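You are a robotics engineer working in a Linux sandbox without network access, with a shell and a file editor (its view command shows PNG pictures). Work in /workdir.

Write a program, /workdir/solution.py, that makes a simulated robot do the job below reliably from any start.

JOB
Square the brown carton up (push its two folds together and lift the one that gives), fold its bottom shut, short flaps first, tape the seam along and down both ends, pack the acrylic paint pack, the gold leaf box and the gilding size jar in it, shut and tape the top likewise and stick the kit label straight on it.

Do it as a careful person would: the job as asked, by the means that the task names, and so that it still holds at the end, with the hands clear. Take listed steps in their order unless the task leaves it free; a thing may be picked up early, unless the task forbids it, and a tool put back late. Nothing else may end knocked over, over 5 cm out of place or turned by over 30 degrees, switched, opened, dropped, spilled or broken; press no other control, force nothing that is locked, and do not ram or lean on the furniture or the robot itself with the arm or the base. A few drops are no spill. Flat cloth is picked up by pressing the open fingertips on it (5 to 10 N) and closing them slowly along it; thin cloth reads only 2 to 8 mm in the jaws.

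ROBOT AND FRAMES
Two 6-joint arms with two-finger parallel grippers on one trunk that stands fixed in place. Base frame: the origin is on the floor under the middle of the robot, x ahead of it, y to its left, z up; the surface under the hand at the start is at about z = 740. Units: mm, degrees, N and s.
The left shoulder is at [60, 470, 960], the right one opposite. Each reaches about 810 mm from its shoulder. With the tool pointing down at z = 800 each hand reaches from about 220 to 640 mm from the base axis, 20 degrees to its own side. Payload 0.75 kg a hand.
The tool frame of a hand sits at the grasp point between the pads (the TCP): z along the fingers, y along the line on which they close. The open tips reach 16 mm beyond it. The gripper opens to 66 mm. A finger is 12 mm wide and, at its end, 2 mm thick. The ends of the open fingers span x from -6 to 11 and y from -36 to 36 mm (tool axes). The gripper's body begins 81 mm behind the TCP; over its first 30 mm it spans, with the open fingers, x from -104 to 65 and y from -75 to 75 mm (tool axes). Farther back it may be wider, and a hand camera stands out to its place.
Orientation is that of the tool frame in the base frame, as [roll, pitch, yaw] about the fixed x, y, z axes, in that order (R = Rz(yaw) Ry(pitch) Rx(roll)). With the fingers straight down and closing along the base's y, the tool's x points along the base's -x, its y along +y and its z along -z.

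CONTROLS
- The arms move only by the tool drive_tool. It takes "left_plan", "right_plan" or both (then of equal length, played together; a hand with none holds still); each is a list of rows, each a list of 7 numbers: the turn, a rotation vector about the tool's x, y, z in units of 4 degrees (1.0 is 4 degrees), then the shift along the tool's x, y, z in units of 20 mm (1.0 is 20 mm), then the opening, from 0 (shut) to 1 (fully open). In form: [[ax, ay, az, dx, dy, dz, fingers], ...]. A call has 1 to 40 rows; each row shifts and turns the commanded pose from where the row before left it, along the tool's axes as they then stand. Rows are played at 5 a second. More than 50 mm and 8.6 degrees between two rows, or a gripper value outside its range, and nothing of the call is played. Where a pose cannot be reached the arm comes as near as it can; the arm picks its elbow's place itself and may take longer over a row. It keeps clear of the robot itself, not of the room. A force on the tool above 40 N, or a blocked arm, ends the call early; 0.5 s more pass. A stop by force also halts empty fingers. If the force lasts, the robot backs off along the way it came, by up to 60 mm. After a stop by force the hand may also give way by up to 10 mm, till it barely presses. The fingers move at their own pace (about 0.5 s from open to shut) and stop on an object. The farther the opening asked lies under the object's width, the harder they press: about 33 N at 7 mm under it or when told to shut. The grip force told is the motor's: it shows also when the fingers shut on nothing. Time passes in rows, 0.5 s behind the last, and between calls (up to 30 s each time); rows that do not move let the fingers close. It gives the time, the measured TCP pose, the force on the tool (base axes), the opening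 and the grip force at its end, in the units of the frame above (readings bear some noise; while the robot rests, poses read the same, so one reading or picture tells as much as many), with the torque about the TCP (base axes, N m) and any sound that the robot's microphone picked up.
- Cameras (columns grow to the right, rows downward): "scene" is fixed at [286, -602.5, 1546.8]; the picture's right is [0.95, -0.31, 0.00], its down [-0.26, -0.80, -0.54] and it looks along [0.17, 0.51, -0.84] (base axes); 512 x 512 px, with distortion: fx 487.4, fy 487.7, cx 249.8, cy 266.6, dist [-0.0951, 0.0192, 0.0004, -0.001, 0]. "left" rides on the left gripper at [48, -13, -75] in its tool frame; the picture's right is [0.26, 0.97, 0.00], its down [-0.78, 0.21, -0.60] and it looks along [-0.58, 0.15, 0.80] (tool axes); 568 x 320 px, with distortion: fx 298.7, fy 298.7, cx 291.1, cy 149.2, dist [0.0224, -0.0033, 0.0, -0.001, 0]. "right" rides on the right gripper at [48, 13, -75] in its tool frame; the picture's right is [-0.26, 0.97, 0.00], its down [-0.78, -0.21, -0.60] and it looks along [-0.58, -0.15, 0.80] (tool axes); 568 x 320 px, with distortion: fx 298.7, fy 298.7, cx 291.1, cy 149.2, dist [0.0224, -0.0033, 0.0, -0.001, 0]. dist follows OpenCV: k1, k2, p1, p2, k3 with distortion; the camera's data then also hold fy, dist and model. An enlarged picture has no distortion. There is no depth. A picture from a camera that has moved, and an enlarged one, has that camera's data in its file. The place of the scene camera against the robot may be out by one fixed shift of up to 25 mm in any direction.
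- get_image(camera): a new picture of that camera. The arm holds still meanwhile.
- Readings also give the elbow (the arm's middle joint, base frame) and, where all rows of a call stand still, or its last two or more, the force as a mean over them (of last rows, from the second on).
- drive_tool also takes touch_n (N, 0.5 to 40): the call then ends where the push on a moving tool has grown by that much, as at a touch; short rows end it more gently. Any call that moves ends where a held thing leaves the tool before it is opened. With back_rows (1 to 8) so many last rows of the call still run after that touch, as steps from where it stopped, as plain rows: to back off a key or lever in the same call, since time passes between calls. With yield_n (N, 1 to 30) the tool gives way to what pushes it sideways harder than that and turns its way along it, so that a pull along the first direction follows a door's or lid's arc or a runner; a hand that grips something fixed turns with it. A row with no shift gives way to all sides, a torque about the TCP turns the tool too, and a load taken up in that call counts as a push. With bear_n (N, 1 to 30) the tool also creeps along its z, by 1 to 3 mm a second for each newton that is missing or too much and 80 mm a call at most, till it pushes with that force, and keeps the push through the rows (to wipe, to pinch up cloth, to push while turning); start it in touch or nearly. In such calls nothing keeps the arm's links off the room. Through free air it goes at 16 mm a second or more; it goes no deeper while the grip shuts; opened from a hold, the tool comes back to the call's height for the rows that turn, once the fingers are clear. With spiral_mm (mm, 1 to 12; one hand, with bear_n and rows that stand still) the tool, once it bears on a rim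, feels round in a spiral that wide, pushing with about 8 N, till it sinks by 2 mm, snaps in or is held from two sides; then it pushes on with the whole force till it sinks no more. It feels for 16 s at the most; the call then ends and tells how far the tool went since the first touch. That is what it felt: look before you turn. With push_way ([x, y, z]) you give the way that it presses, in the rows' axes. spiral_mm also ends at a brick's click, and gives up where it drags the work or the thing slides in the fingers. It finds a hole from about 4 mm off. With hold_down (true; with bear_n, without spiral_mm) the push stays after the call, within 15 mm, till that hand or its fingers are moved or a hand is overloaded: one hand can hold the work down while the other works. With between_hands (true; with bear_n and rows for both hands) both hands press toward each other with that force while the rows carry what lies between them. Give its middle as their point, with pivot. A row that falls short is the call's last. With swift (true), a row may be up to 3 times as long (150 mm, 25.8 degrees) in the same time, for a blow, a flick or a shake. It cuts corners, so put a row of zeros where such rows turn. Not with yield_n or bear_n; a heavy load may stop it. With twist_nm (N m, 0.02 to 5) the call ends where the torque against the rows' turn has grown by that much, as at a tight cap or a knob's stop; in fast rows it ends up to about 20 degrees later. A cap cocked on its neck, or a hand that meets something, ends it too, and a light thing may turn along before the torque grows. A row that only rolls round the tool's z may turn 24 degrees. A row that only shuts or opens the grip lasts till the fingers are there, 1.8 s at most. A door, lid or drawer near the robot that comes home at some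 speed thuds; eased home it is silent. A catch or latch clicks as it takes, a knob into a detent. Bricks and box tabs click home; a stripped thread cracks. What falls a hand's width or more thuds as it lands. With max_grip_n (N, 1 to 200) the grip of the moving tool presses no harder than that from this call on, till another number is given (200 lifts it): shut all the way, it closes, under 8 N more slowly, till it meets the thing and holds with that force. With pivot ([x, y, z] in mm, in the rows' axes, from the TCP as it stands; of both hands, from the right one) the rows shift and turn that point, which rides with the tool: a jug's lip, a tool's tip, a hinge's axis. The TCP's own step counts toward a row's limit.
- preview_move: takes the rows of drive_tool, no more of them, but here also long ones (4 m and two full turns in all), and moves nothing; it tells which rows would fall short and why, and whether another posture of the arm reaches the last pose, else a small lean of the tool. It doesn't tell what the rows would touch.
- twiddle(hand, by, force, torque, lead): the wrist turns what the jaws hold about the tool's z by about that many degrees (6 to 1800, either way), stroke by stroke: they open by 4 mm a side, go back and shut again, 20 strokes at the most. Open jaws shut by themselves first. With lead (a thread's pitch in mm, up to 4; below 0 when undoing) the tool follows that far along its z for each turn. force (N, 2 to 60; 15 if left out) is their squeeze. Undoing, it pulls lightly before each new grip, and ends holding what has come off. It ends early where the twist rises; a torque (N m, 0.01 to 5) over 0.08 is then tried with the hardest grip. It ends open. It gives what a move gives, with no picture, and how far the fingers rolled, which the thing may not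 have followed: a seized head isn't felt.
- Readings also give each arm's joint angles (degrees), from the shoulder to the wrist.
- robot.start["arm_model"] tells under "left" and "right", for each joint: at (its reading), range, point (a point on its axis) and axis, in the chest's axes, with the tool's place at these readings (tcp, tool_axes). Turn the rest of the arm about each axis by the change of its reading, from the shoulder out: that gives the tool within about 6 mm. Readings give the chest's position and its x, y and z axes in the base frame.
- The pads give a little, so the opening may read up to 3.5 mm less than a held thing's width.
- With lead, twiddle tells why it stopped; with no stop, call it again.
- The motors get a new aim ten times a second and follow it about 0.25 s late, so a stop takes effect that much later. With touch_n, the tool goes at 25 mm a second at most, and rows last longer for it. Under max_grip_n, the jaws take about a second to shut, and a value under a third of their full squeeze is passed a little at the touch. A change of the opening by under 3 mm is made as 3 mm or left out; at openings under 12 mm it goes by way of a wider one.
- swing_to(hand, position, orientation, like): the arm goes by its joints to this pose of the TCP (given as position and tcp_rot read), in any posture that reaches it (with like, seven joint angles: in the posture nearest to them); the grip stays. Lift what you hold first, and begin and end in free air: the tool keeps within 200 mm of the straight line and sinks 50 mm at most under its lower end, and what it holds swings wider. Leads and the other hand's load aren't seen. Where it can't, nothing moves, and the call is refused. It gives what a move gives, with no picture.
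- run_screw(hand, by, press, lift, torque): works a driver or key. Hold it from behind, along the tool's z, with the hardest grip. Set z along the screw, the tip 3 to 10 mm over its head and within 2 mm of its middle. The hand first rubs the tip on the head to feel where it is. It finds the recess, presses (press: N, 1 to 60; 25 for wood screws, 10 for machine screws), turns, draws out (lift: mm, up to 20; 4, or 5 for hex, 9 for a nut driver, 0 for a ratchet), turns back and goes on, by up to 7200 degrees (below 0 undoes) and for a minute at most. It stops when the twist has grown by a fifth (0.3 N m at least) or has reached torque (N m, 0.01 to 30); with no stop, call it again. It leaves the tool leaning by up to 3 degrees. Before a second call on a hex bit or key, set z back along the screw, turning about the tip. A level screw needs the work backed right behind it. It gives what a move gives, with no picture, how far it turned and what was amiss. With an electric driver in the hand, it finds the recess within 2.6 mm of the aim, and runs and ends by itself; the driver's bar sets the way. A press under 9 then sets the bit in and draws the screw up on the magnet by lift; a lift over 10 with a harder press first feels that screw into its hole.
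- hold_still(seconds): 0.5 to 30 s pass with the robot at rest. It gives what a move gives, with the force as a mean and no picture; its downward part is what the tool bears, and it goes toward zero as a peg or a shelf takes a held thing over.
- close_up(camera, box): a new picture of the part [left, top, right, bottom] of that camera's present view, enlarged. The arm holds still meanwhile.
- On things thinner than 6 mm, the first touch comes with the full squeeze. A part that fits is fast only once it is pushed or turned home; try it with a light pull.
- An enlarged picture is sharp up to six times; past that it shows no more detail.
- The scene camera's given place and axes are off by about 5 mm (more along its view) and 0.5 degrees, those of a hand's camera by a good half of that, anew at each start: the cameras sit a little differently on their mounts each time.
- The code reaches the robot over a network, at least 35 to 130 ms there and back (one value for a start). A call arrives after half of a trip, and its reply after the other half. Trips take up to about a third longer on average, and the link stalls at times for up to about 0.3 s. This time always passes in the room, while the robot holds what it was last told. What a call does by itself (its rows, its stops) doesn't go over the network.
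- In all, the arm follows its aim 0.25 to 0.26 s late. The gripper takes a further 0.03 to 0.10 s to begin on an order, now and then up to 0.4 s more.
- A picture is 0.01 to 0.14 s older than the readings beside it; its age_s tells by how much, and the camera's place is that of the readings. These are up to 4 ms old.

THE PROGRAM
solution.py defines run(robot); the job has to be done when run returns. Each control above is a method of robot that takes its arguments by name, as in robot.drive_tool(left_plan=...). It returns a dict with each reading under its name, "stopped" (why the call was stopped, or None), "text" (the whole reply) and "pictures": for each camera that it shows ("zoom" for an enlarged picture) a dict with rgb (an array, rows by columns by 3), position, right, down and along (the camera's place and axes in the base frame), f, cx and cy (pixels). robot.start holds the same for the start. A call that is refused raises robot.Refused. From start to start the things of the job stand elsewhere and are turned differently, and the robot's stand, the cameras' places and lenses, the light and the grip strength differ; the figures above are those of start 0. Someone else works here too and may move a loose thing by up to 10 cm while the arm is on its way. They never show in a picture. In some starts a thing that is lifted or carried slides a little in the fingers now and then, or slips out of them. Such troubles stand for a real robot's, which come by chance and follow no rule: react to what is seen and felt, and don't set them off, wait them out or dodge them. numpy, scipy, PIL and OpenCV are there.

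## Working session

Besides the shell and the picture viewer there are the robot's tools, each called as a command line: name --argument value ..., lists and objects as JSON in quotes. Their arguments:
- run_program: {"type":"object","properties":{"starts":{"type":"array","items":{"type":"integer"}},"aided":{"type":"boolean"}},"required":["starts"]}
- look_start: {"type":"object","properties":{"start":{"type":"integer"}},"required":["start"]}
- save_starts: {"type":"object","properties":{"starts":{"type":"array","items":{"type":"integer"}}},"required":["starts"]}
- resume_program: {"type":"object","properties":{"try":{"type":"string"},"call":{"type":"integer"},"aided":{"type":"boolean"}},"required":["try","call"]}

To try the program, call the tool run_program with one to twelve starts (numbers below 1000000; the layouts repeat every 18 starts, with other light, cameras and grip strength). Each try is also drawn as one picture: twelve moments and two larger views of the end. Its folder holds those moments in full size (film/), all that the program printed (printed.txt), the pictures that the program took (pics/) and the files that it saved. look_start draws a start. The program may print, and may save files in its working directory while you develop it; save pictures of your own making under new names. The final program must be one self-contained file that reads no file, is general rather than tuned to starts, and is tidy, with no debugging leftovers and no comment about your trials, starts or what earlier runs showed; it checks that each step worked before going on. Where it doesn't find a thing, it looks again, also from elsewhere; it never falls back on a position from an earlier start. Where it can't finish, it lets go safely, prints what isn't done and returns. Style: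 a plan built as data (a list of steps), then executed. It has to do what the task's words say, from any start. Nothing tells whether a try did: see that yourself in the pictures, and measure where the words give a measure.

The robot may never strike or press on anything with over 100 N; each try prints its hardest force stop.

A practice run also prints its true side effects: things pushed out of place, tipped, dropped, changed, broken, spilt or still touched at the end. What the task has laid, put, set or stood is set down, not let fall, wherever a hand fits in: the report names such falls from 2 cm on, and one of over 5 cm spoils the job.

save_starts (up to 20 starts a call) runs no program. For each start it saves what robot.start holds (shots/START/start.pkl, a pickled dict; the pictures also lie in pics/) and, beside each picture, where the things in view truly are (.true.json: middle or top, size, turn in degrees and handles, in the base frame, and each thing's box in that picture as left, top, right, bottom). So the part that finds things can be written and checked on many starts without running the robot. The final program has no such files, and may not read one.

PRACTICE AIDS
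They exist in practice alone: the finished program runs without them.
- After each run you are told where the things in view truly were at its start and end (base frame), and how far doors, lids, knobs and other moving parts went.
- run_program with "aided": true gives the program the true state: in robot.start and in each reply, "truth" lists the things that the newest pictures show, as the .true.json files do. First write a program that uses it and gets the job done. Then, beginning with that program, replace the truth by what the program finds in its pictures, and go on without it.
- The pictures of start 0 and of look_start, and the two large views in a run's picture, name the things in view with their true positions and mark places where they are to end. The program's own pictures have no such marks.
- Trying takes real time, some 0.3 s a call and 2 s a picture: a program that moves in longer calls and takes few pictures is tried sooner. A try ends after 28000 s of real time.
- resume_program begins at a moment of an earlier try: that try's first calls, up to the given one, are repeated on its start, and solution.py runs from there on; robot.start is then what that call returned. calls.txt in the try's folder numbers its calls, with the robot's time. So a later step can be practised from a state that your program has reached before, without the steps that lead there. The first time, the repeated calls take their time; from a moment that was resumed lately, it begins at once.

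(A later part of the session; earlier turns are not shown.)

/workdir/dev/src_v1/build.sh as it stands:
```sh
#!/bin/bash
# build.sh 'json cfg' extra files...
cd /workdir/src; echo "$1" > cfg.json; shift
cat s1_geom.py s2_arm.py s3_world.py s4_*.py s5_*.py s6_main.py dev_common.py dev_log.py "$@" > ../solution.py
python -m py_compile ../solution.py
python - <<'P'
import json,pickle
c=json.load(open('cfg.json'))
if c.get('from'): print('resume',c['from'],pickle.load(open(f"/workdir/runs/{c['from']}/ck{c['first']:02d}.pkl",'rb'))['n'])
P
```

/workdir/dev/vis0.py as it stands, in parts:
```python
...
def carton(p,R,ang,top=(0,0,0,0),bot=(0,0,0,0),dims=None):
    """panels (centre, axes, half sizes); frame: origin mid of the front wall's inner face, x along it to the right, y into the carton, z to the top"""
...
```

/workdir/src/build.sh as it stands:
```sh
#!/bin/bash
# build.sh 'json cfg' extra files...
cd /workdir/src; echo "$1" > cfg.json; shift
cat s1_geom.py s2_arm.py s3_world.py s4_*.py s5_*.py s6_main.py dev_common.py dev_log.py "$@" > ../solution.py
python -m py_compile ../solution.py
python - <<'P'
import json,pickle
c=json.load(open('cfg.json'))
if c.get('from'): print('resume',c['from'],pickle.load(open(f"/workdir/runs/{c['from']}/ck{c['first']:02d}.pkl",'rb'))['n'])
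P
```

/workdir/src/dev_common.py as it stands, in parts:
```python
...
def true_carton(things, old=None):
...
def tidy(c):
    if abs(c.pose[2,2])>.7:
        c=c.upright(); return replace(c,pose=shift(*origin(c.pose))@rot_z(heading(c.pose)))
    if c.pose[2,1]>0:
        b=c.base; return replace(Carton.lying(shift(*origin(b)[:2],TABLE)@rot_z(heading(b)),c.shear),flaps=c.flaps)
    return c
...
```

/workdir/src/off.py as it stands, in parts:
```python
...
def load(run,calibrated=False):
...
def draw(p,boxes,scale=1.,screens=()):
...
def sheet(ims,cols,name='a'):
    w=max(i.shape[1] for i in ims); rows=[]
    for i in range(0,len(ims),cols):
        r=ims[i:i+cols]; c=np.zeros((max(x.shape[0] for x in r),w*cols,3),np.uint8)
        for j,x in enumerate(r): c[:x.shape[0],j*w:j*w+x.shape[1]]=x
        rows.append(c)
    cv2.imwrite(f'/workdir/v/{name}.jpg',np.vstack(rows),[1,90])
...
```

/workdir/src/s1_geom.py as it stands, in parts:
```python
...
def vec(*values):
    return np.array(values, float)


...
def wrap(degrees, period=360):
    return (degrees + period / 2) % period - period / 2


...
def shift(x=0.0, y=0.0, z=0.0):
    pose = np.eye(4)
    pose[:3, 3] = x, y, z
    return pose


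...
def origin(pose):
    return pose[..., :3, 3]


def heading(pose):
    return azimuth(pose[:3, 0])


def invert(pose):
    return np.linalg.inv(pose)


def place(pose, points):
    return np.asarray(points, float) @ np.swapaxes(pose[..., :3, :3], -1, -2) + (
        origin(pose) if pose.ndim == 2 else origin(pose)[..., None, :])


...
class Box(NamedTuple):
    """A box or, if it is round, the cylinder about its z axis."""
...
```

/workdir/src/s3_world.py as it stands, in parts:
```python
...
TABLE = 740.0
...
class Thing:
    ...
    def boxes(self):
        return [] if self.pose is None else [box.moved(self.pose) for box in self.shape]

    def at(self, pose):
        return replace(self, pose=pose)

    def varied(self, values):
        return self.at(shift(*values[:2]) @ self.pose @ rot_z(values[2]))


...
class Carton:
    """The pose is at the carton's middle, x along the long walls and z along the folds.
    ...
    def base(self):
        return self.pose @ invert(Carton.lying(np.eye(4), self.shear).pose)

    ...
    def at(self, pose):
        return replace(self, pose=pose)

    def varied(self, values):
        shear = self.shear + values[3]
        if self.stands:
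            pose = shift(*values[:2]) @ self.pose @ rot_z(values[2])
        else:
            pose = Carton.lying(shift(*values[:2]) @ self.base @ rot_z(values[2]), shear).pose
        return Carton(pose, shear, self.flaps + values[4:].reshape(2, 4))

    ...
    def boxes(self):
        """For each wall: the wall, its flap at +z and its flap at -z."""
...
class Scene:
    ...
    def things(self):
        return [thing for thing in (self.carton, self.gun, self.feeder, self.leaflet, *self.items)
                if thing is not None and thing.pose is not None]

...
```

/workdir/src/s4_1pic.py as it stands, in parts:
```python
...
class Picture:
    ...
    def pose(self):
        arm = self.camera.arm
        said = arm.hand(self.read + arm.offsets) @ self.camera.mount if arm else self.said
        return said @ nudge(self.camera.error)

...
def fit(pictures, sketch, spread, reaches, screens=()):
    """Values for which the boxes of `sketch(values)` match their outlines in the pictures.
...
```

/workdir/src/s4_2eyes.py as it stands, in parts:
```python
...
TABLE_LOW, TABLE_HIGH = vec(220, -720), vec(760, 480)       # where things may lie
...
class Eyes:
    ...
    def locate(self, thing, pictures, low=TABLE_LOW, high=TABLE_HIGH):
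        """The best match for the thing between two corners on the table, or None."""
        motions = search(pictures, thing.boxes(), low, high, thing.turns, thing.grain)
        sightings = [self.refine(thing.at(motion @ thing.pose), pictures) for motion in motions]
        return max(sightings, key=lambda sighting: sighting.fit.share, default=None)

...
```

View /workdir/v/a.jpg

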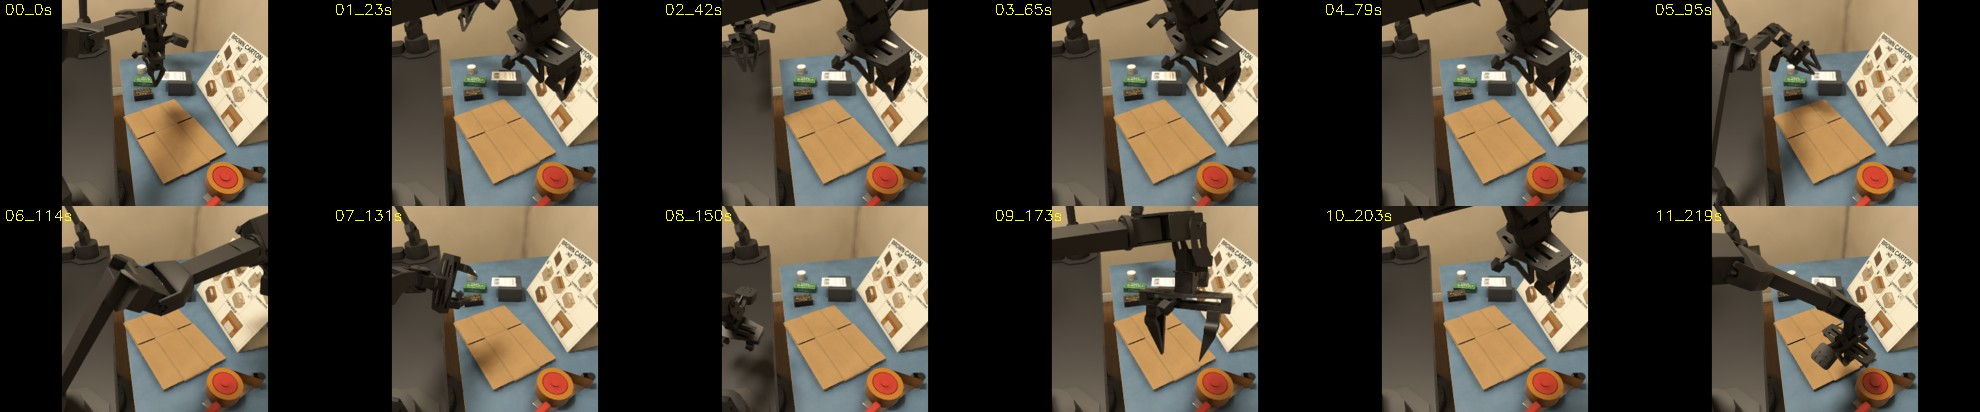

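View /workdir/v/b.jpg

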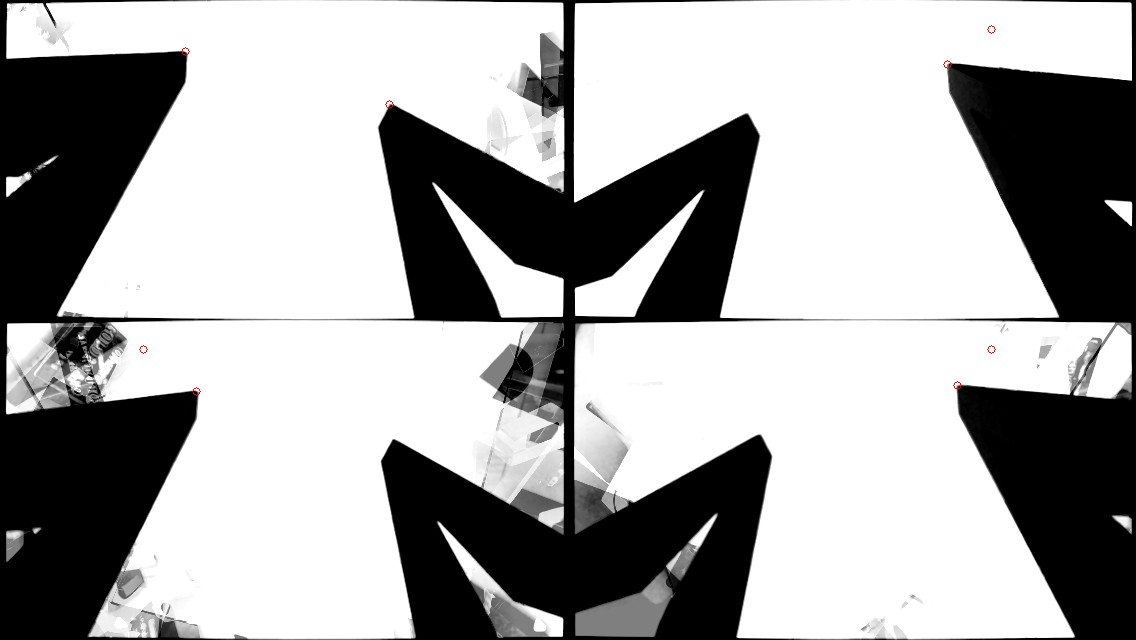

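```bash
cd /workdir/src; cat > /tmp/a5.py <<'P'
exec(open('/workdir/src/off.py').read())
ims=[]
for run in sys.argv[1:]:
    E,P,D=load(run,True); S=E.scene; S.carton=Carton(**D['guess']).varied(D['values'][:12])
    T=dict(D['truth']); T.update({t['name']:t for t in D['start']['truth']}); tc=tidy(true_carton(D['truth'].values()))
    gauge=S.carton.pose@invert(tc.pose)
    pics=[p for p in P if p.tag=='survey']; print(run,len(pics))
    for th,name,sym in [(S.feeder,'kit label',360),(S.gun,'red tape gun',360),(S.leaflet,None,360)]+[(i,i.name,180) for i in S.items]:
        t0=time.time(); s=E.locate(th.at(shift(0,0,TABLE+th.height)),pics,high=vec(900,480) if name is None else TABLE_HIGH)
        if s is None: print('   ',th.name,None); continue
        th.pose=s.thing.pose; c=origin(th.boxes()[0].pose if th is S.feeder else th.pose); e=''
        if name in T: e=(c-place(gauge,T[name]['centre']))[:2],round(wrap(heading(th.pose)-T[name]['yaw']-90*(th is S.feeder)-heading(gauge),sym),1)
        print('   ',th.name,c[:2],round(heading(th.pose),1),e,s.fit.matched,s.fit.shown,f'{time.time()-t0:.1f}s')
    if not ims:
        for p in pics:
            im=None
            for th in S.things():
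                x=draw(p,th.boxes(),1.15,S.boxes(th)); base=draw(p,[Box(shift(),vec(9,9,9),'card')],1.15) if im is None else base
                im=base.copy() if im is None else im; k=(x!=base).any(2); im[k]=x[k]
            ims.append(im)
sheet(ims,3)
P
export OMP_NUM_THREADS=1 OPENBLAS_NUM_THREADS=1; python /tmp/a5.py 059_start21 058 059_start20 059_start25 059_start29 059_start35 2>&1 | tail -50
```

```text
059_start21 5
    label feeder [531.5 114.7] 2.0 (array([-2.3,  0.7]), np.float64(-0.3)) 179 229 5.7s
    tape gun [ 439.1 -464. ] -10.3 (array([3.7, 1.5]), np.float64(1.5)) 157 302 5.7s
    leaflet [ 673.4 -257.6] -11.1  110 329 2.6s
    acrylic paint pack [391.8 241.5] -79.2 (array([1.5, 1.2]), np.float64(-0.4)) 122 156 0.8s
    gold leaf box [364.7  93.7] -57.9 (array([1.7, 2.5]), np.float64(2.9)) 40 88 1.6s
    gilding size jar [455.8  47.6] 0.0 (array([ 0.7, -2. ]), np.float64(82.8)) 76 111 0.8s
058 5
    label feeder [498.5  94.8] 0.2 (array([ 1.8, -1.2]), np.float64(-0.2)) 120 166 5.1s
    tape gun [ 422.3 -509.1] 11.9 (array([2.3, 1.4]), np.float64(1.5)) 161 326 4.9s
    leaflet [ 656.8 -256.5] 0.6  163 331 2.1s
    acrylic paint pack [312.3 202.3] -31.2 (array([ 1.4, -1.4]), np.float64(-0.6)) 87 102 0.9s
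    gold leaf box [547.7 130.5] -5.8 (array([254.7,  86.9]), np.float64(-56.2)) 12 12 1.9s
    gilding size jar [416.7 214.3] 0.0 (array([ 2.9, -2.1]), np.float64(13.6)) 53 67 0.8s
059_start20 5
    label feeder [475.9 127.8] -14.4 (array([ 2.4, -1.2]), np.float64(-0.2)) 132 160 5.4s
    tape gun [ 466.7 -432.8] 29.1 (array([0.3, 3.2]), np.float64(1.3)) 195 350 4.7s
    leaflet [ 609.7 -106.6] 1.8  186 291 2.3s
    acrylic paint pack [347.4 199.6] -18.0 (array([ 3.7, -0.8]), np.float64(0.2)) 114 129 0.8s
    gold leaf box [319.5  92.6] -1.0 (array([1.2, 0.1]), np.float64(-0.8)) 50 95 1.7s
    gilding size jar [345.7 311.8] 0.0 (array([ 4.6, -0.6]), np.float64(67.2)) 114 140 0.7s
059_start25 5
    label feeder [586.  187.5] 23.5 (array([-1.3,  0.7]), np.float64(0.5)) 131 136 5.3s
    tape gun [ 505.9 -377. ] -0.5 (array([ 5.8, -0.7]), np.float64(0.4)) 233 416 3.2s
    leaflet [ 678.3 -235.1] -0.2  170 258 2.4s
    acrylic paint pack [400.1 309.6] -93.5 (array([-0.1,  0.1]), np.float64(1.4)) 89 95 0.8s
    gold leaf box [580.4 200.7] -78.1 (array([228.1,  29.2]), np.float64(-14.2)) 11 11 2.5s
    gilding size jar [548.4 325.4] 0.0 (array([-0.8,  0.6]), np.float64(-60.1)) 97 97 0.7s
059_start29 5
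    label feeder [546.4 -14.3] 0.8 (array([-2.6, -0.9]), np.float64(0.5)) 152 196 6.0s
    tape gun [ 431.2 -648.5] -3.5 (array([5.6, 0.5]), np.float64(2.2)) 74 121 3.4s
    leaflet [ 664. -405.] -4.3  140 295 2.4s
    acrylic paint pack [379.6 100.3] -70.9 (array([-2.8, -0.3]), np.float64(-0.2)) 74 98 0.7s
    gold leaf box [543.2 -29.9] -84.4 (array([214.7,  37.9]), np.float64(-32.7)) 10 12 1.9s
    gilding size jar [546.2 105.3] 0.0 (array([-2.3,  0.6]), np.float64(-45.3)) 98 108 0.7s
059_start35 5
    label feeder [532.6 146.1] -9.8 (array([-0.1,  0.5]), np.float64(0.2)) 137 171 5.8s
    tape gun [ 459.7 -491.7] -5.3 (array([ 3.5, -0.2]), np.float64(-0.4)) 173 307 5.0s
    leaflet [688.8 -79.7] -5.9  136 278 2.7s
    acrylic paint pack [488.5 271.7] 11.8 (array([ 1. , -1.8]), np.float64(-0.2)) 86 107 0.8s
    gold leaf box [576.3 183.5] -10.5 (array([286.6,  98.2]), np.float64(-84.6)) 15 26 2.0s
    gilding size jar [423.4 125.4] 0.0 (array([ 0.7, -2.1]), np.float64(40.9)) 117 123 0.8s
```

```bash
cd /workdir; ls; wc -l src/*.py dev/*.py; cat build.sh; cat src/s1_geom.py
```

```text
__pycache__
dev
pics
runs
shots
solution.py
src
start0
v
    19 src/dev_aided.py
    55 src/dev_common.py
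    73 src/dev_log.py
     2 src/dev_stub.py
    49 src/dry.py
    42 src/off.py
   187 src/s1_geom.py
   431 src/s2_arm.py
   211 src/s3_world.py
   262 src/s4_1pic.py
   138 src/s4_2eyes.py
   844 src/s5_steps.py
    34 src/s6_main.py
    23 dev/col0.py
    36 dev/dry.py
    18 dev/e1.py
    12 dev/e10.py
     8 dev/e11.py
     6 dev/e12.py
    13 dev/e13.py
    25 dev/e14.py
    16 dev/e15.py
    12 dev/e16.py
    13 dev/e17.py
    15 dev/e18.py
    36 dev/e2.py
    24 dev/e3.py
    34 dev/e4.py
    16 dev/e5.py
    29 dev/e6.py
    23 dev/e7.py
     7 dev/e8.py
    54 dev/e9.py
    12 dev/grid.py
     9 dev/gun0.py
    43 dev/gun1.py
    13 dev/kin.py
    22 dev/lay.py
   119 dev/lib0.py
   120 dev/lib1.py
    14 dev/sheet.py
    62 dev/steps0.py
   115 dev/steps1.py
    28 dev/steps2.py
    28 dev/t.py
    15 dev/t2.py
    17 dev/t3.py
    26 dev/t4.py
    25 dev/t5.py
    21 dev/tape0.py
    80 dev/vis0.py
  3536 total
"""Erect the brown carton, pack the kit, tape the carton shut and label it.

Lengths are in mm, angles in degrees, forces in N. Poses are 4x4 matrices in the base frame.
A hand's frame has the tool's axes and sits between the fingertips. PLAN, at the end of the
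file, lists the steps; run() works through it.
"""
import itertools
import math
from dataclasses import dataclass, field, replace
from functools import cache, partial
from typing import Callable, NamedTuple

import cv2
import numpy as np
from scipy.linalg import solveh_banded
from scipy.optimize import least_squares
from scipy.sparse.csgraph import dijkstra
from scipy.spatial.transform import Rotation


class Trouble(Exception):
    """Something did not go as planned."""


class NoWay(Trouble):
    """An arm cannot get to where it is wanted."""


# ---------------------------------------------------------------------------- geometry

X, Y, Z = np.eye(3)
NOWHERE = np.zeros(3)


def vec(*values):
    return np.array(values, float)


def unit(v):
    return v / np.linalg.norm(v, axis=-1, keepdims=True)


def wrap(degrees, period=360):
    return (degrees + period / 2) % period - period / 2


def sin(degrees):
    return np.sin(np.radians(degrees))


def cos(degrees):
    return np.cos(np.radians(degrees))


def azimuth(v):
    return np.degrees(np.arctan2(v[1], v[0]))


def shift(x=0.0, y=0.0, z=0.0):
    pose = np.eye(4)
    pose[:3, 3] = x, y, z
    return pose


def spin(axis, degrees):
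    """Turn about a coordinate axis; an array of angles gives an array of poses."""
    i, j = (axis + 1) % 3, (axis + 2) % 3
    pose = np.zeros(np.shape(degrees) + (4, 4))
    pose[..., axis, axis] = pose[..., 3, 3] = 1
    pose[..., i, i] = pose[..., j, j] = cos(degrees)
    pose[..., j, i] = sin(degrees)
    pose[..., i, j] = -pose[..., j, i]
    return pose


rot_x, rot_y, rot_z = (partial(spin, axis) for axis in range(3))


def nudge(values):
    """Pose from a shift and a rotation vector."""
    pose = shift(*values[:3])
    pose[:3, :3] = Rotation.from_rotvec(values[3:6], degrees=True).as_matrix()
    return pose


def turn_of(pose):
    return Rotation.from_matrix(pose[..., :3, :3]).as_rotvec(degrees=True)


def origin(pose):
    return pose[..., :3, 3]


def heading(pose):
    return azimuth(pose[:3, 0])


def invert(pose):
    return np.linalg.inv(pose)


def place(pose, points):
    return np.asarray(points, float) @ np.swapaxes(pose[..., :3, :3], -1, -2) + (
        origin(pose) if pose.ndim == 2 else origin(pose)[..., None, :])


def blend(first, last, shares):
    """Poses on the straight way from one pose to another."""
    poses = np.tile(first, (len(shares), 1, 1))
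    turns = np.outer(shares, turn_of(invert(first) @ last))
    poses[:, :3, :3] = first[:3, :3] @ Rotation.from_rotvec(turns, degrees=True).as_matrix()
    poses[:, :3, 3] += np.outer(shares, origin(last) - origin(first))
    return poses


def aim(toward, dip, roll=0.0):
    """A hand pointing to an azimuth and `dip` below level; with no roll its jaws open sideways
    and its camera is underneath."""
    return rot_z(toward) @ rot_y(dip + 90) @ rot_z(roll)


def back(distance):
    return shift(z=-distance)


class Box(NamedTuple):
    """A box or, if it is round, the cylinder about its z axis."""
    pose: np.ndarray
    half: np.ndarray
    colour: str = ""
    is_round: bool = False

    def moved(self, motion):
        return self._replace(pose=motion @ self.pose)

    def distance(self, points):
        local = np.abs((points - origin(self.pose)) @ self.pose[:3, :3])
        if self.is_round:
            local[..., 0], local[..., 1] = np.hypot(local[..., 0], local[..., 1]), 0
        over = local - self.half
        return np.linalg.norm(np.maximum(over, 0), axis=-1) + np.minimum(over.max(-1), 0)

    def dots(self, spacing):
        """A grid of points that fills the box."""
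        axes = [np.linspace(-h, h, 2 + int(2 * h / spacing)) for h in self.half]
        local = np.stack(np.meshgrid(*axes), -1).reshape(-1, 3)
        if self.is_round:
            local[:, :2] /= np.maximum(np.hypot(*local[:, :2].T) / self.half[0], 1)[:, None]
        return place(self.pose, local)


def box_between(low, high, colour="", is_round=False):
    low, high = vec(*low), vec(*high)
    return Box(shift(*(low + high) / 2), (high - low) / 2, colour, is_round)


def drum(centre, radius, height, colour):
    return Box(shift(*centre), vec(radius, radius, height / 2), colour, True)


def gaps(balls, boxes, far=60.0):
    """Least gap between each set of balls (x, y, z, radius) and the boxes, up to `far`."""
    flat = balls.reshape(-1, 4)
    least = np.full(len(flat), far)
    for box in boxes:
        reach = np.abs(box.pose[:3, :3]) @ box.half + far
        near = (np.abs(flat[:, :3] - origin(box.pose)) - flat[:, 3:] < reach).all(1)
        if near.any():
            least[near] = np.minimum(least[near], box.distance(flat[near, :3]) - flat[near, 3])
    return least.reshape(balls.shape[:-1]).min(-1)


def ball_gaps(first, second):
    """Least gap between two sets of balls, row by row."""
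    apart = np.linalg.norm(first[..., :, None, :3] - second[..., None, :, :3], axis=-1)
    return (apart - first[..., :, None, 3] - second[..., None, :, 3]).min((-1, -2))


def as_balls(points, radius=0.0):
    return np.concatenate([points, np.full(points.shape[:-1] + (1,), radius)], -1)


def place_balls(pose, balls):
    points = place(pose, balls[:, :3])
    return np.concatenate([points, np.broadcast_to(balls[:, 3:], points.shape[:-1] + (1,))], -1)

cat: build.sh: No such file or directory
```

```bash
cd /workdir; cat src/s2_arm.py
```

```text
# ---------------------------------------------------------------------------- the arms

TIP = 16.0                                      # fingertips beyond the TCP
JAWS = 66.0
ELBOW, FOREARM, HAND = vec(59.55, 0, 300), 300.0, 199.8 + TIP
JOINT_LOW, JOINT_HIGH = vec(-175, -104, 2, -175, -105, -175), vec(175, 70, 178, 175, 126, 175)
JOINT_AXIS = (2, 1, 1, 2, 1, 2)
JOINT_SWEEP = vec(9, 9, 7, 3.5, 3.5, 2)         # mm that the arm moves for a degree
SAG = vec(0, .145, .125, .5, .35, 0)            # degrees per N m of the arm's own weight
GIVE = vec(.66, .115, .126, .4, .7, 2.7)        # degrees per N m of load
FRICTION = vec(.18, .65, .4, .12, .12, .25)     # degrees by which a joint trails
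MASSES = ((1, .79, (41.7, 0, 210)), (2, .32, (0, 0, 105)), (3, .41, (0, 0, -45)),
          (4, .12, (0, 0, 45)), (5, .85, (-12, 0, 105 - HAND)))

UPPER_ARM_BALLS = np.array([(0, 0, z, 48) for z in range(0, 300, 55)] + [(45, 0, 300, 62)], float)
FOREARM_BALLS = np.array([(0, 0, z, 38) for z in range(50, 280, 45)] + [(0, 0, 300, 45)], float)
PALM_BALLS = np.array(
    [(x, y, -100, 16) for x in (-16, 16) for y in np.linspace(-61, 61, 7)]
    + [(50, y, -94, 17) for y in (-12, 12)]
    + [(x, y, z, 19) for x, z in ((-86, -116), (-64, -128), (-42, -136)) for y in (-6, 6)]
    + [(0, 0, z, 42) for z in (-140, -175)], float)
FINGER_BALLS = np.array(
    [(x, 2, -2, 3) for x in (-4, 6)] + [(x, 5, -16, 5) for x in (-7, 8)]
    + [(x, 9, -33, 7) for x in (-11, 11)] + [(x, 12, -50, 9) for x in (-14, 0, 14)]
    + [(x, 16, -72, 12) for x in (-16, 0, 16)], float)


@dataclass
class Load:
    """What a hand holds, in the hand's frame."""
    balls: np.ndarray = field(default_factory=lambda: np.zeros((0, 4)))
    weight: float = 0.0
    centre: np.ndarray = field(default_factory=NOWHERE.copy)
    contact: np.ndarray = field(default_factory=NOWHERE.copy)    # where pushes act


class Arm:
    """Kinematics of one arm, and the orders that bring its soft joints to where they are wanted.

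    A row is six true joint angles, the opening of the jaws and the force to push with.
    """

    def __init__(self, name):
        self.name = name
        self.side = 1 if name == "left" else -1
        self.shoulder = vec(60, 470 * self.side, 960)
        self.sense = vec(-self.side, 1, 1, -self.side, 1, -self.side)
        self.offsets = np.zeros(6)      # true joint angles less those read
        self.read = np.zeros(6)
        self.width = JAWS
        self.row = np.zeros(10)         # the row last aimed at
        self.ordered = np.zeros(6)      # the joint angles last ordered for it
        self.trail = np.zeros(6)        # which way each joint went last
        self.trim = np.zeros(6)
        self.load = Load()

    @property
    def joints(self):
        return self.read + self.offsets

    @property
    def pose(self):
        return self.hand(self.joints)

    @property
    def target(self):
        return self.hand(self.row[:6])

    def links(self, joints):
        """The frame behind each joint; the last is the hand's."""
        steps = (shift(*self.shoulder), shift(), shift(*ELBOW), shift(z=FOREARM), shift(),
                 shift(z=HAND))
        frames, frame = [], np.eye(4)
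        for i, step in enumerate(steps):
            frame = frame @ step @ spin(JOINT_AXIS[i], self.sense[i] * joints[..., i])
            frames.append(frame)
        return np.stack(frames, -3)

    def hand(self, joints):
        return self.links(joints)[..., 5, :, :]

    def axes(self, links):
        return np.stack([self.sense[i] * links[..., i, :3, a]
                         for i, a in enumerate(JOINT_AXIS)], -2)

    def solve(self, poses):
        """Joint angles for the poses, wrist bent forward and wrist flipped; NaN out of reach."""
        reach = origin(poses) - HAND * poses[..., :3, 2] - self.shoulder
        span, upper = np.linalg.norm(reach, axis=-1), np.linalg.norm(ELBOW)
        crank = np.degrees(math.atan2(ELBOW[0], ELBOW[2]))
        with np.errstate(invalid="ignore"):
            bend = np.arccos((span ** 2 - upper ** 2 - FOREARM ** 2) / (2 * upper * FOREARM))
            rise = np.arccos((upper ** 2 + span ** 2 - FOREARM ** 2) / (2 * upper * span))
        waist = azimuth(reach.T)
        lean = np.degrees(np.arccos(reach[..., 2] / span) - rise) - crank
        elbow = np.degrees(bend) + crank
        wrist = np.swapaxes(rot_z(waist) @ rot_y(lean + elbow), -1, -2) @ poses
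        joints = self.sense * np.stack([
            waist, lean, elbow, azimuth(wrist[..., :2, 2].T),
            np.degrees(np.arccos(np.clip(wrist[..., 2, 2], -1, 1))),
            azimuth((wrist[..., 2, :2] * (-1, 1)).T)], -1)
        return np.stack([joints, wrap(joints * (1, 1, 1, 1, -1, 1) + (0, 0, 0, 180, 0, 180))])

    def follow(self, poses, start):
        """Joint angles along a row of poses, each nearest to the one before."""
        path = []
        for pair in np.swapaxes(self.solve(poses), 0, 1):
            steps = wrap(pair - start)
            start = start + steps[np.argmin(np.abs(steps).sum(1))]
            path.append(start)

    def balls(self, joints, grip, load=None):
        """The arm as balls: upper arm first, then forearm and palm, then fingers, then the load."""
        links = self.links(joints)
        parts = [place_balls(links[..., link, :, :], balls) for link, balls in
                 ((1, UPPER_ARM_BALLS), (2, FOREARM_BALLS), (5, PALM_BALLS))]
        opened = shift() + np.multiply.outer(grip * JAWS / 2, shift(y=1) - shift())
        parts += [place_balls(links[..., 5, :, :] @ np.diag([1, side, 1, 1]) @ opened, FINGER_BALLS)
                  for side in (1, -1)]
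        parts.append(place_balls(links[..., 5, :, :], (load or self.load).balls))
        return np.concatenate(parts, -2)

    def body(self):
        return self.balls(self.joints, self.width / JAWS)

    def torques(self, links, point, force):
        arms = (point[..., None, :] - origin(links)) / 1000
        return (np.cross(self.axes(links), arms) * force[..., None, :]).sum(-1)

    def orders_for(self, rows):
        """Joint angles to order for the rows, allowing for weight, friction, load and push."""
        joints, links = rows[:, :6], self.links(rows[:, :6])
        trails = []
        for step in np.diff(joints, axis=0, prepend=self.row[None, :6]):
            self.trail = np.clip(self.trail + step / .15, -1, 1)
            trails.append(self.trail)
        self.row = rows[-1].copy()

        def torques(link, point, force):
            return self.torques(links, place(links[:, link], [point])[:, 0], force)

        weight = sum(torques(link, point, 9.81 * mass * Z) * (np.arange(6) <= link)
                     for link, mass, point in MASSES)
        load = (torques(5, self.load.contact, rows[:, 7:])
                + torques(5, self.load.centre, self.load.weight * Z))
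        return joints - self.offsets + SAG * weight + GIVE * load + FRICTION * trails + self.trim

    def take_reading(self, reply):
        self.width = reply[self.name + "_gripper_width"]
        self.read = np.delete(reply[self.name + "_joint angles"], 2)
        pose = shift(*reply[self.name + "_position"])
        pose[:3, :3] = Rotation.from_euler(
            "xyz", reply[self.name + "_tcp_rot"], degrees=True).as_matrix()
        finer = self.follow((pose @ shift(z=TIP))[None], self.read)[0]
        if np.abs(finer - self.read).max() < .3:
            self.read = finer

    def start_afresh(self):
        """Take the place where the arm stands as its aim."""
        self.row = np.r_[self.joints, self.row[6], NOWHERE]
        self.ordered = self.read.copy()
        self.trim = np.zeros(6)


# ---------------------------------------------------------------------------- tracks and routes

FIRST_FOREARM_BALL = len(UPPER_ARM_BALLS)
FIRST_FINGER_BALL = FIRST_FOREARM_BALL + len(FOREARM_BALLS) + len(PALM_BALLS)
AMPLE = 12.0            # degrees or mm to spare that count as plenty
ROUTE_GAP = 22.0


class Key(NamedTuple):
    """A pose for a hand to go to, with its opening and push there and the speed on the way."""
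    pose: np.ndarray
    grip: float
    push: np.ndarray = NOWHERE
    pace: float = 20.0      # mm a row
    rows: int = 1           # rows at the least


class Leg(NamedTuple):
    name: str
    arm: Arm
    stretches: list         # for each key, the rows from the key before up to it


class Track:
    """A hand's way through named legs of keys, solved for the joints.

    `spare` is the least that the way keeps from joint limits and from obstacles.
    """

    def __init__(self, arm, legs, room, start=None, load=None, solver=None):
        self.arm, self.load, self.spans = arm, load or Load(), {}
        last = next(iter(legs.values()))[0]
        if start is not None:
            last = Key(arm.hand(start[:6]), start[6], start[7:])
        poses, extras = [last.pose], [np.r_[last.grip, last.push]]
        for name, keys in legs.items():
            self.spans[name] = []
            for key in keys:
                step = invert(last.pose) @ key.pose
                count = math.ceil(max(key.rows, np.linalg.norm(origin(step)) / key.pace,
                                      np.linalg.norm(turn_of(step)) / 5))
                shares = np.arange(1, count + 1) / count
                self.spans[name].append(slice(len(poses) - 1, len(poses) + count))
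                poses.extend(blend(last.pose, key.pose, shares))
                extras.extend(extras[-1] + np.outer(shares, np.r_[key.grip, key.push] - extras[-1]))
                last = key
        self.rows, self.spare = None, -math.inf
        poses = np.array(poses)
        both = arm.solve(poses)
        if np.isnan(both).any():
            return
        if solver:
            paths = solver(arm, poses)
        else:
            paths = [arm.follow(poses, first)
                     for first in (both[:, 0] if start is None else [start[:6]])]
        path = max(paths, key=lambda p: min(joint_spare(p), AMPLE) - np.abs(p[:, 3]).mean() / 90)
        self.rows, self.spare = np.hstack([path, extras]), min(joint_spare(path), AMPLE)
        if self.spare > 0:
            self.spare = min(self.spare, room.gaps(self.balls()).min() - 3)

    def balls(self):
        return self.arm.balls(self.rows[:, :6], self.rows[:, 6], self.load)

    def __getitem__(self, name):
        return Leg(name, self.arm, [self.rows[span] for span in self.spans[name]])


def joint_spare(path):
    """Degrees to spare to joint limits, to the stretched elbow and to a whirling wrist."""
    whirl = np.abs(np.diff(path, axis=0)).max(initial=0)
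    return min((path - JOINT_LOW).min() - 3, (JOINT_HIGH - path).min() - 3,
               path[:, 2].min() - 22, 35 - whirl)


def best_of(options, spare=lambda option: option.spare):
    """The first option with plenty to spare, else the one with most."""
    best, most = None, -math.inf
    for option in options:
        value = spare(option)
        if best is None or value > most + .5:
            best, most = option, value
        if most >= AMPLE - .5:
            break
    return best


def resample(rows, count):
    """`count` rows evenly along the given ones, less the first."""
    at = np.linspace(0, len(rows) - 1, count + 1)[1:]
    return np.column_stack([np.interp(at, np.arange(len(rows)), column) for column in rows.T])


def sweep(joints):
    return np.linalg.norm(joints * JOINT_SWEEP, axis=-1)


def find_route(arm, goal, free_gap):
    """Waypoints in joint space from the arm's aim to the goal; `free_gap` rates joint angles."""
    ends = np.array([arm.row[:6], goal])
    end_gaps = np.minimum(free_gap(ends), ROUTE_GAP)

    def is_free(a, b):
        line = np.linspace(a, b, 2 + int(sweep(b - a) / 20))
        needed = (end_gaps[:, None] - 3 + sweep(line - ends[:, None]) / 10).min(0)
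        return (free_gap(line) >= np.minimum(needed, ROUTE_GAP)).all()

    def usable(nodes):
        nodes = [n for n in nodes if joint_spare(n[None]) > 0]
        return [n for n in nodes if free_gap(n[None])[0] > ROUTE_GAP]

    nodes = list(ends) + usable(
        arm.follow((shift(z=up) @ arm.hand(end) @ back(away))[None], end)[0]
        for end in ends for up, away in ((0, 60), (60, 0), (60, 60), (140, 0), (140, 90), (240, 40)))
    verdicts, dice = {}, np.random.default_rng(0)
    for _ in range(8):
        costs = sweep(np.array(nodes)[:, None] - np.array(nodes)) + 100
        while True:
            for (i, j), free in verdicts.items():
                if not free:
                    costs[i, j] = costs[j, i] = 0
            _, before = dijkstra(costs, indices=1, return_predecessors=True)
            if before[0] < 0:
                break
            way = [0]
            while way[-1] != 1:
                way.append(before[way[-1]])
            for edge in zip(way, way[1:]):
                if edge not in verdicts:
                    verdicts[edge] = is_free(nodes[edge[0]], nodes[edge[1]])
                if not verdicts[edge]:
                    break
            else:
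                return [nodes[i] for i in way]
        shares = np.clip(dice.uniform(-.5, 1.5, (16, 6)), 0, 1)
        extra = ends[0] + shares * (ends[1] - ends[0]) + dice.normal(0, 15, (16, 6))
        extra[:, 1:3] = dice.uniform((-55, 50), (15, 125), (16, 2))
        nodes += usable(extra)
    raise NoWay(f"the {arm.name} arm finds no free way")


# ---------------------------------------------------------------------------- driving

class Rig:
    """Both arms of the robot, driven in true joint angles."""

    def __init__(self, robot):
        self.robot = robot
        self.left, self.right = self.arms = Arm("left"), Arm("right")
        self.sounds = []
        self.note(robot.start)
        for arm in self.arms:
            arm.row[6] = min(arm.width / JAWS, 1)
            arm.start_afresh()

    def other(self, arm):
        return self.right if arm is self.left else self.left

    def note(self, reply):
        for arm in self.arms:
            if arm.name + "_position" in reply:
                arm.take_reading(reply)
        self.sounds += [line for line in reply["text"].split("\n") if line.startswith("heard")]
        return reply

    def call(self, control, **arguments):
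        try:
            return self.note(getattr(self.robot, control)(**arguments))
        except self.robot.Refused as refusal:
            raise Trouble(f"{control} was refused: {refusal}") from None

    def wait(self, seconds):
        self.call("hold_still", seconds=seconds)

    def drive(self, rows, **options):
        """Play rows, given as {arm: rows}; steps too long for the robot are divided."""
        orders = {}
        for arm, own in rows.items():
            first = np.r_[arm.ordered, arm.row[6]]
            orders[arm] = np.vstack([first, np.c_[arm.orders_for(own), own[:, 6]]])
            arm.ordered = orders[arm][-1, :6]
        sizes = [np.abs(tool_steps(arm, own)) for arm, own in orders.items()]
        parts = np.ceil(np.max([np.maximum(np.linalg.norm(s[:, :3], axis=1) / 2,
                                           np.linalg.norm(s[:, 3:], axis=1) / 2.3)
                                for s in sizes], 0) + 1e-9).astype(int)
        plans = {}
        for arm, own in orders.items():
            own = np.vstack([own[:1]] + [resample(own[i:i + 2], n) for i, n in enumerate(parts)])
            plans[arm.name + "_plan"] = np.c_[tool_steps(arm, own), own[1:, 6].clip(0, 1)].tolist()
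        for i in range(0, parts.sum(), 40):
            reply = self.call("drive_tool", **{k: p[i:i + 40] for k, p in plans.items()}, **options)
            if reply["stopped"]:
                for arm in rows:
                    arm.start_afresh()
                raise Trouble(f"a move was stopped: {reply['stopped']}")

    def play(self, *legs, **options):
        """Drive the arms through their legs, key by key in step with each other."""
        rows = {leg.arm: [] for leg in legs}
        for stretches in zip(*(leg.stretches for leg in legs)):
            count = max(map(len, stretches)) - 1
            for leg, stretch in zip(legs, stretches):
                rows[leg.arm].extend(resample(stretch, count))
        self.drive({arm: np.array(own) for arm, own in rows.items()}, **options)

    def settle(self, *arms, within=1.0):
        """Trim the orders till the hands stand at their aims, apart from the way they push."""
        for _ in range(4):
            errors = {}
            for arm in arms:
                miss, push = origin(arm.target) - origin(arm.pose), arm.row[7:]
                held_off = push * (miss @ push) / (push @ push + 1e-9)
                if np.linalg.norm(miss - held_off) > within:
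                    wanted = arm.follow((shift(*-held_off) @ arm.target)[None], arm.row[:6])[0]
                    errors[arm] = np.clip(np.nan_to_num(wanted - arm.joints), -3, 3)
            if not errors:
                return
            for arm, error in errors.items():
                arm.trim = arm.trim + error
                arm.trail = np.clip(arm.trail + error / .15, -1, 1)
            self.drive({arm: arm.row[None] for arm in errors})

    def set_jaws(self, arm, grip, rows=3, **options):
        row = arm.row.copy()
        row[6] = grip
        self.drive({arm: np.tile(row, (rows, 1))}, **options)

    def swing(self, arm, joints):
        """Go to joint angles near by as an absolute order, which also sets the wrist's posture."""
        ordered = arm.orders_for(np.r_[joints, arm.row[6], NOWHERE][None])[0]
        pose = arm.hand(ordered) @ back(TIP)
        angles = Rotation.from_matrix(pose[:3, :3]).as_euler("xyz", degrees=True)
        self.call("swing_to", hand=arm.name, position=origin(pose).tolist(),
                  orientation=angles.tolist(), like=np.insert(ordered, 2, 0).tolist())
        arm.ordered = ordered

    def travel(self, arm, goal, room, grip=None):
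        """Bring an arm to joint angles on a way that is clear of the room and the other arm."""
        grip = arm.row[6] if grip is None else grip
        other, widest = self.other(arm).body(), max(grip, arm.width / JAWS)

        def free_gap(joints):
            balls = arm.balls(joints, widest)
            return np.minimum(room.gaps(balls, strict=True), ball_gaps(balls, other) - 10)

        route = find_route(arm, goal, free_gap)
        path = []
        for a, b in zip(route, route[1:]):
            count = 2 + int(max(sweep(b - a) / 32, np.abs(b - a)[3:].sum() / 8))
            shares = np.arange(1, count + 1) / count
            path.extend(a + np.outer(shares - sin(360 * shares) / 12, b - a))
        arm.trim = np.zeros(6)
        extras = np.zeros((len(path), 4))
        extras[:, 0] = np.linspace(arm.row[6], grip, len(path) + 1)[1:]
        self.drive({arm: np.hstack([path, extras])})
        if sweep(arm.joints - goal) > 40:
            self.swing(arm, goal)


def tool_steps(arm, orders):
    """The robot's rows, less the opening, that lead from each set of joint angles to the next."""
    poses = arm.hand(orders[:, :6]) @ back(TIP)
    steps = invert(poses[:-1]) @ poses[1:]
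    return np.c_[turn_of(steps) / 4, origin(steps) / 20]
```

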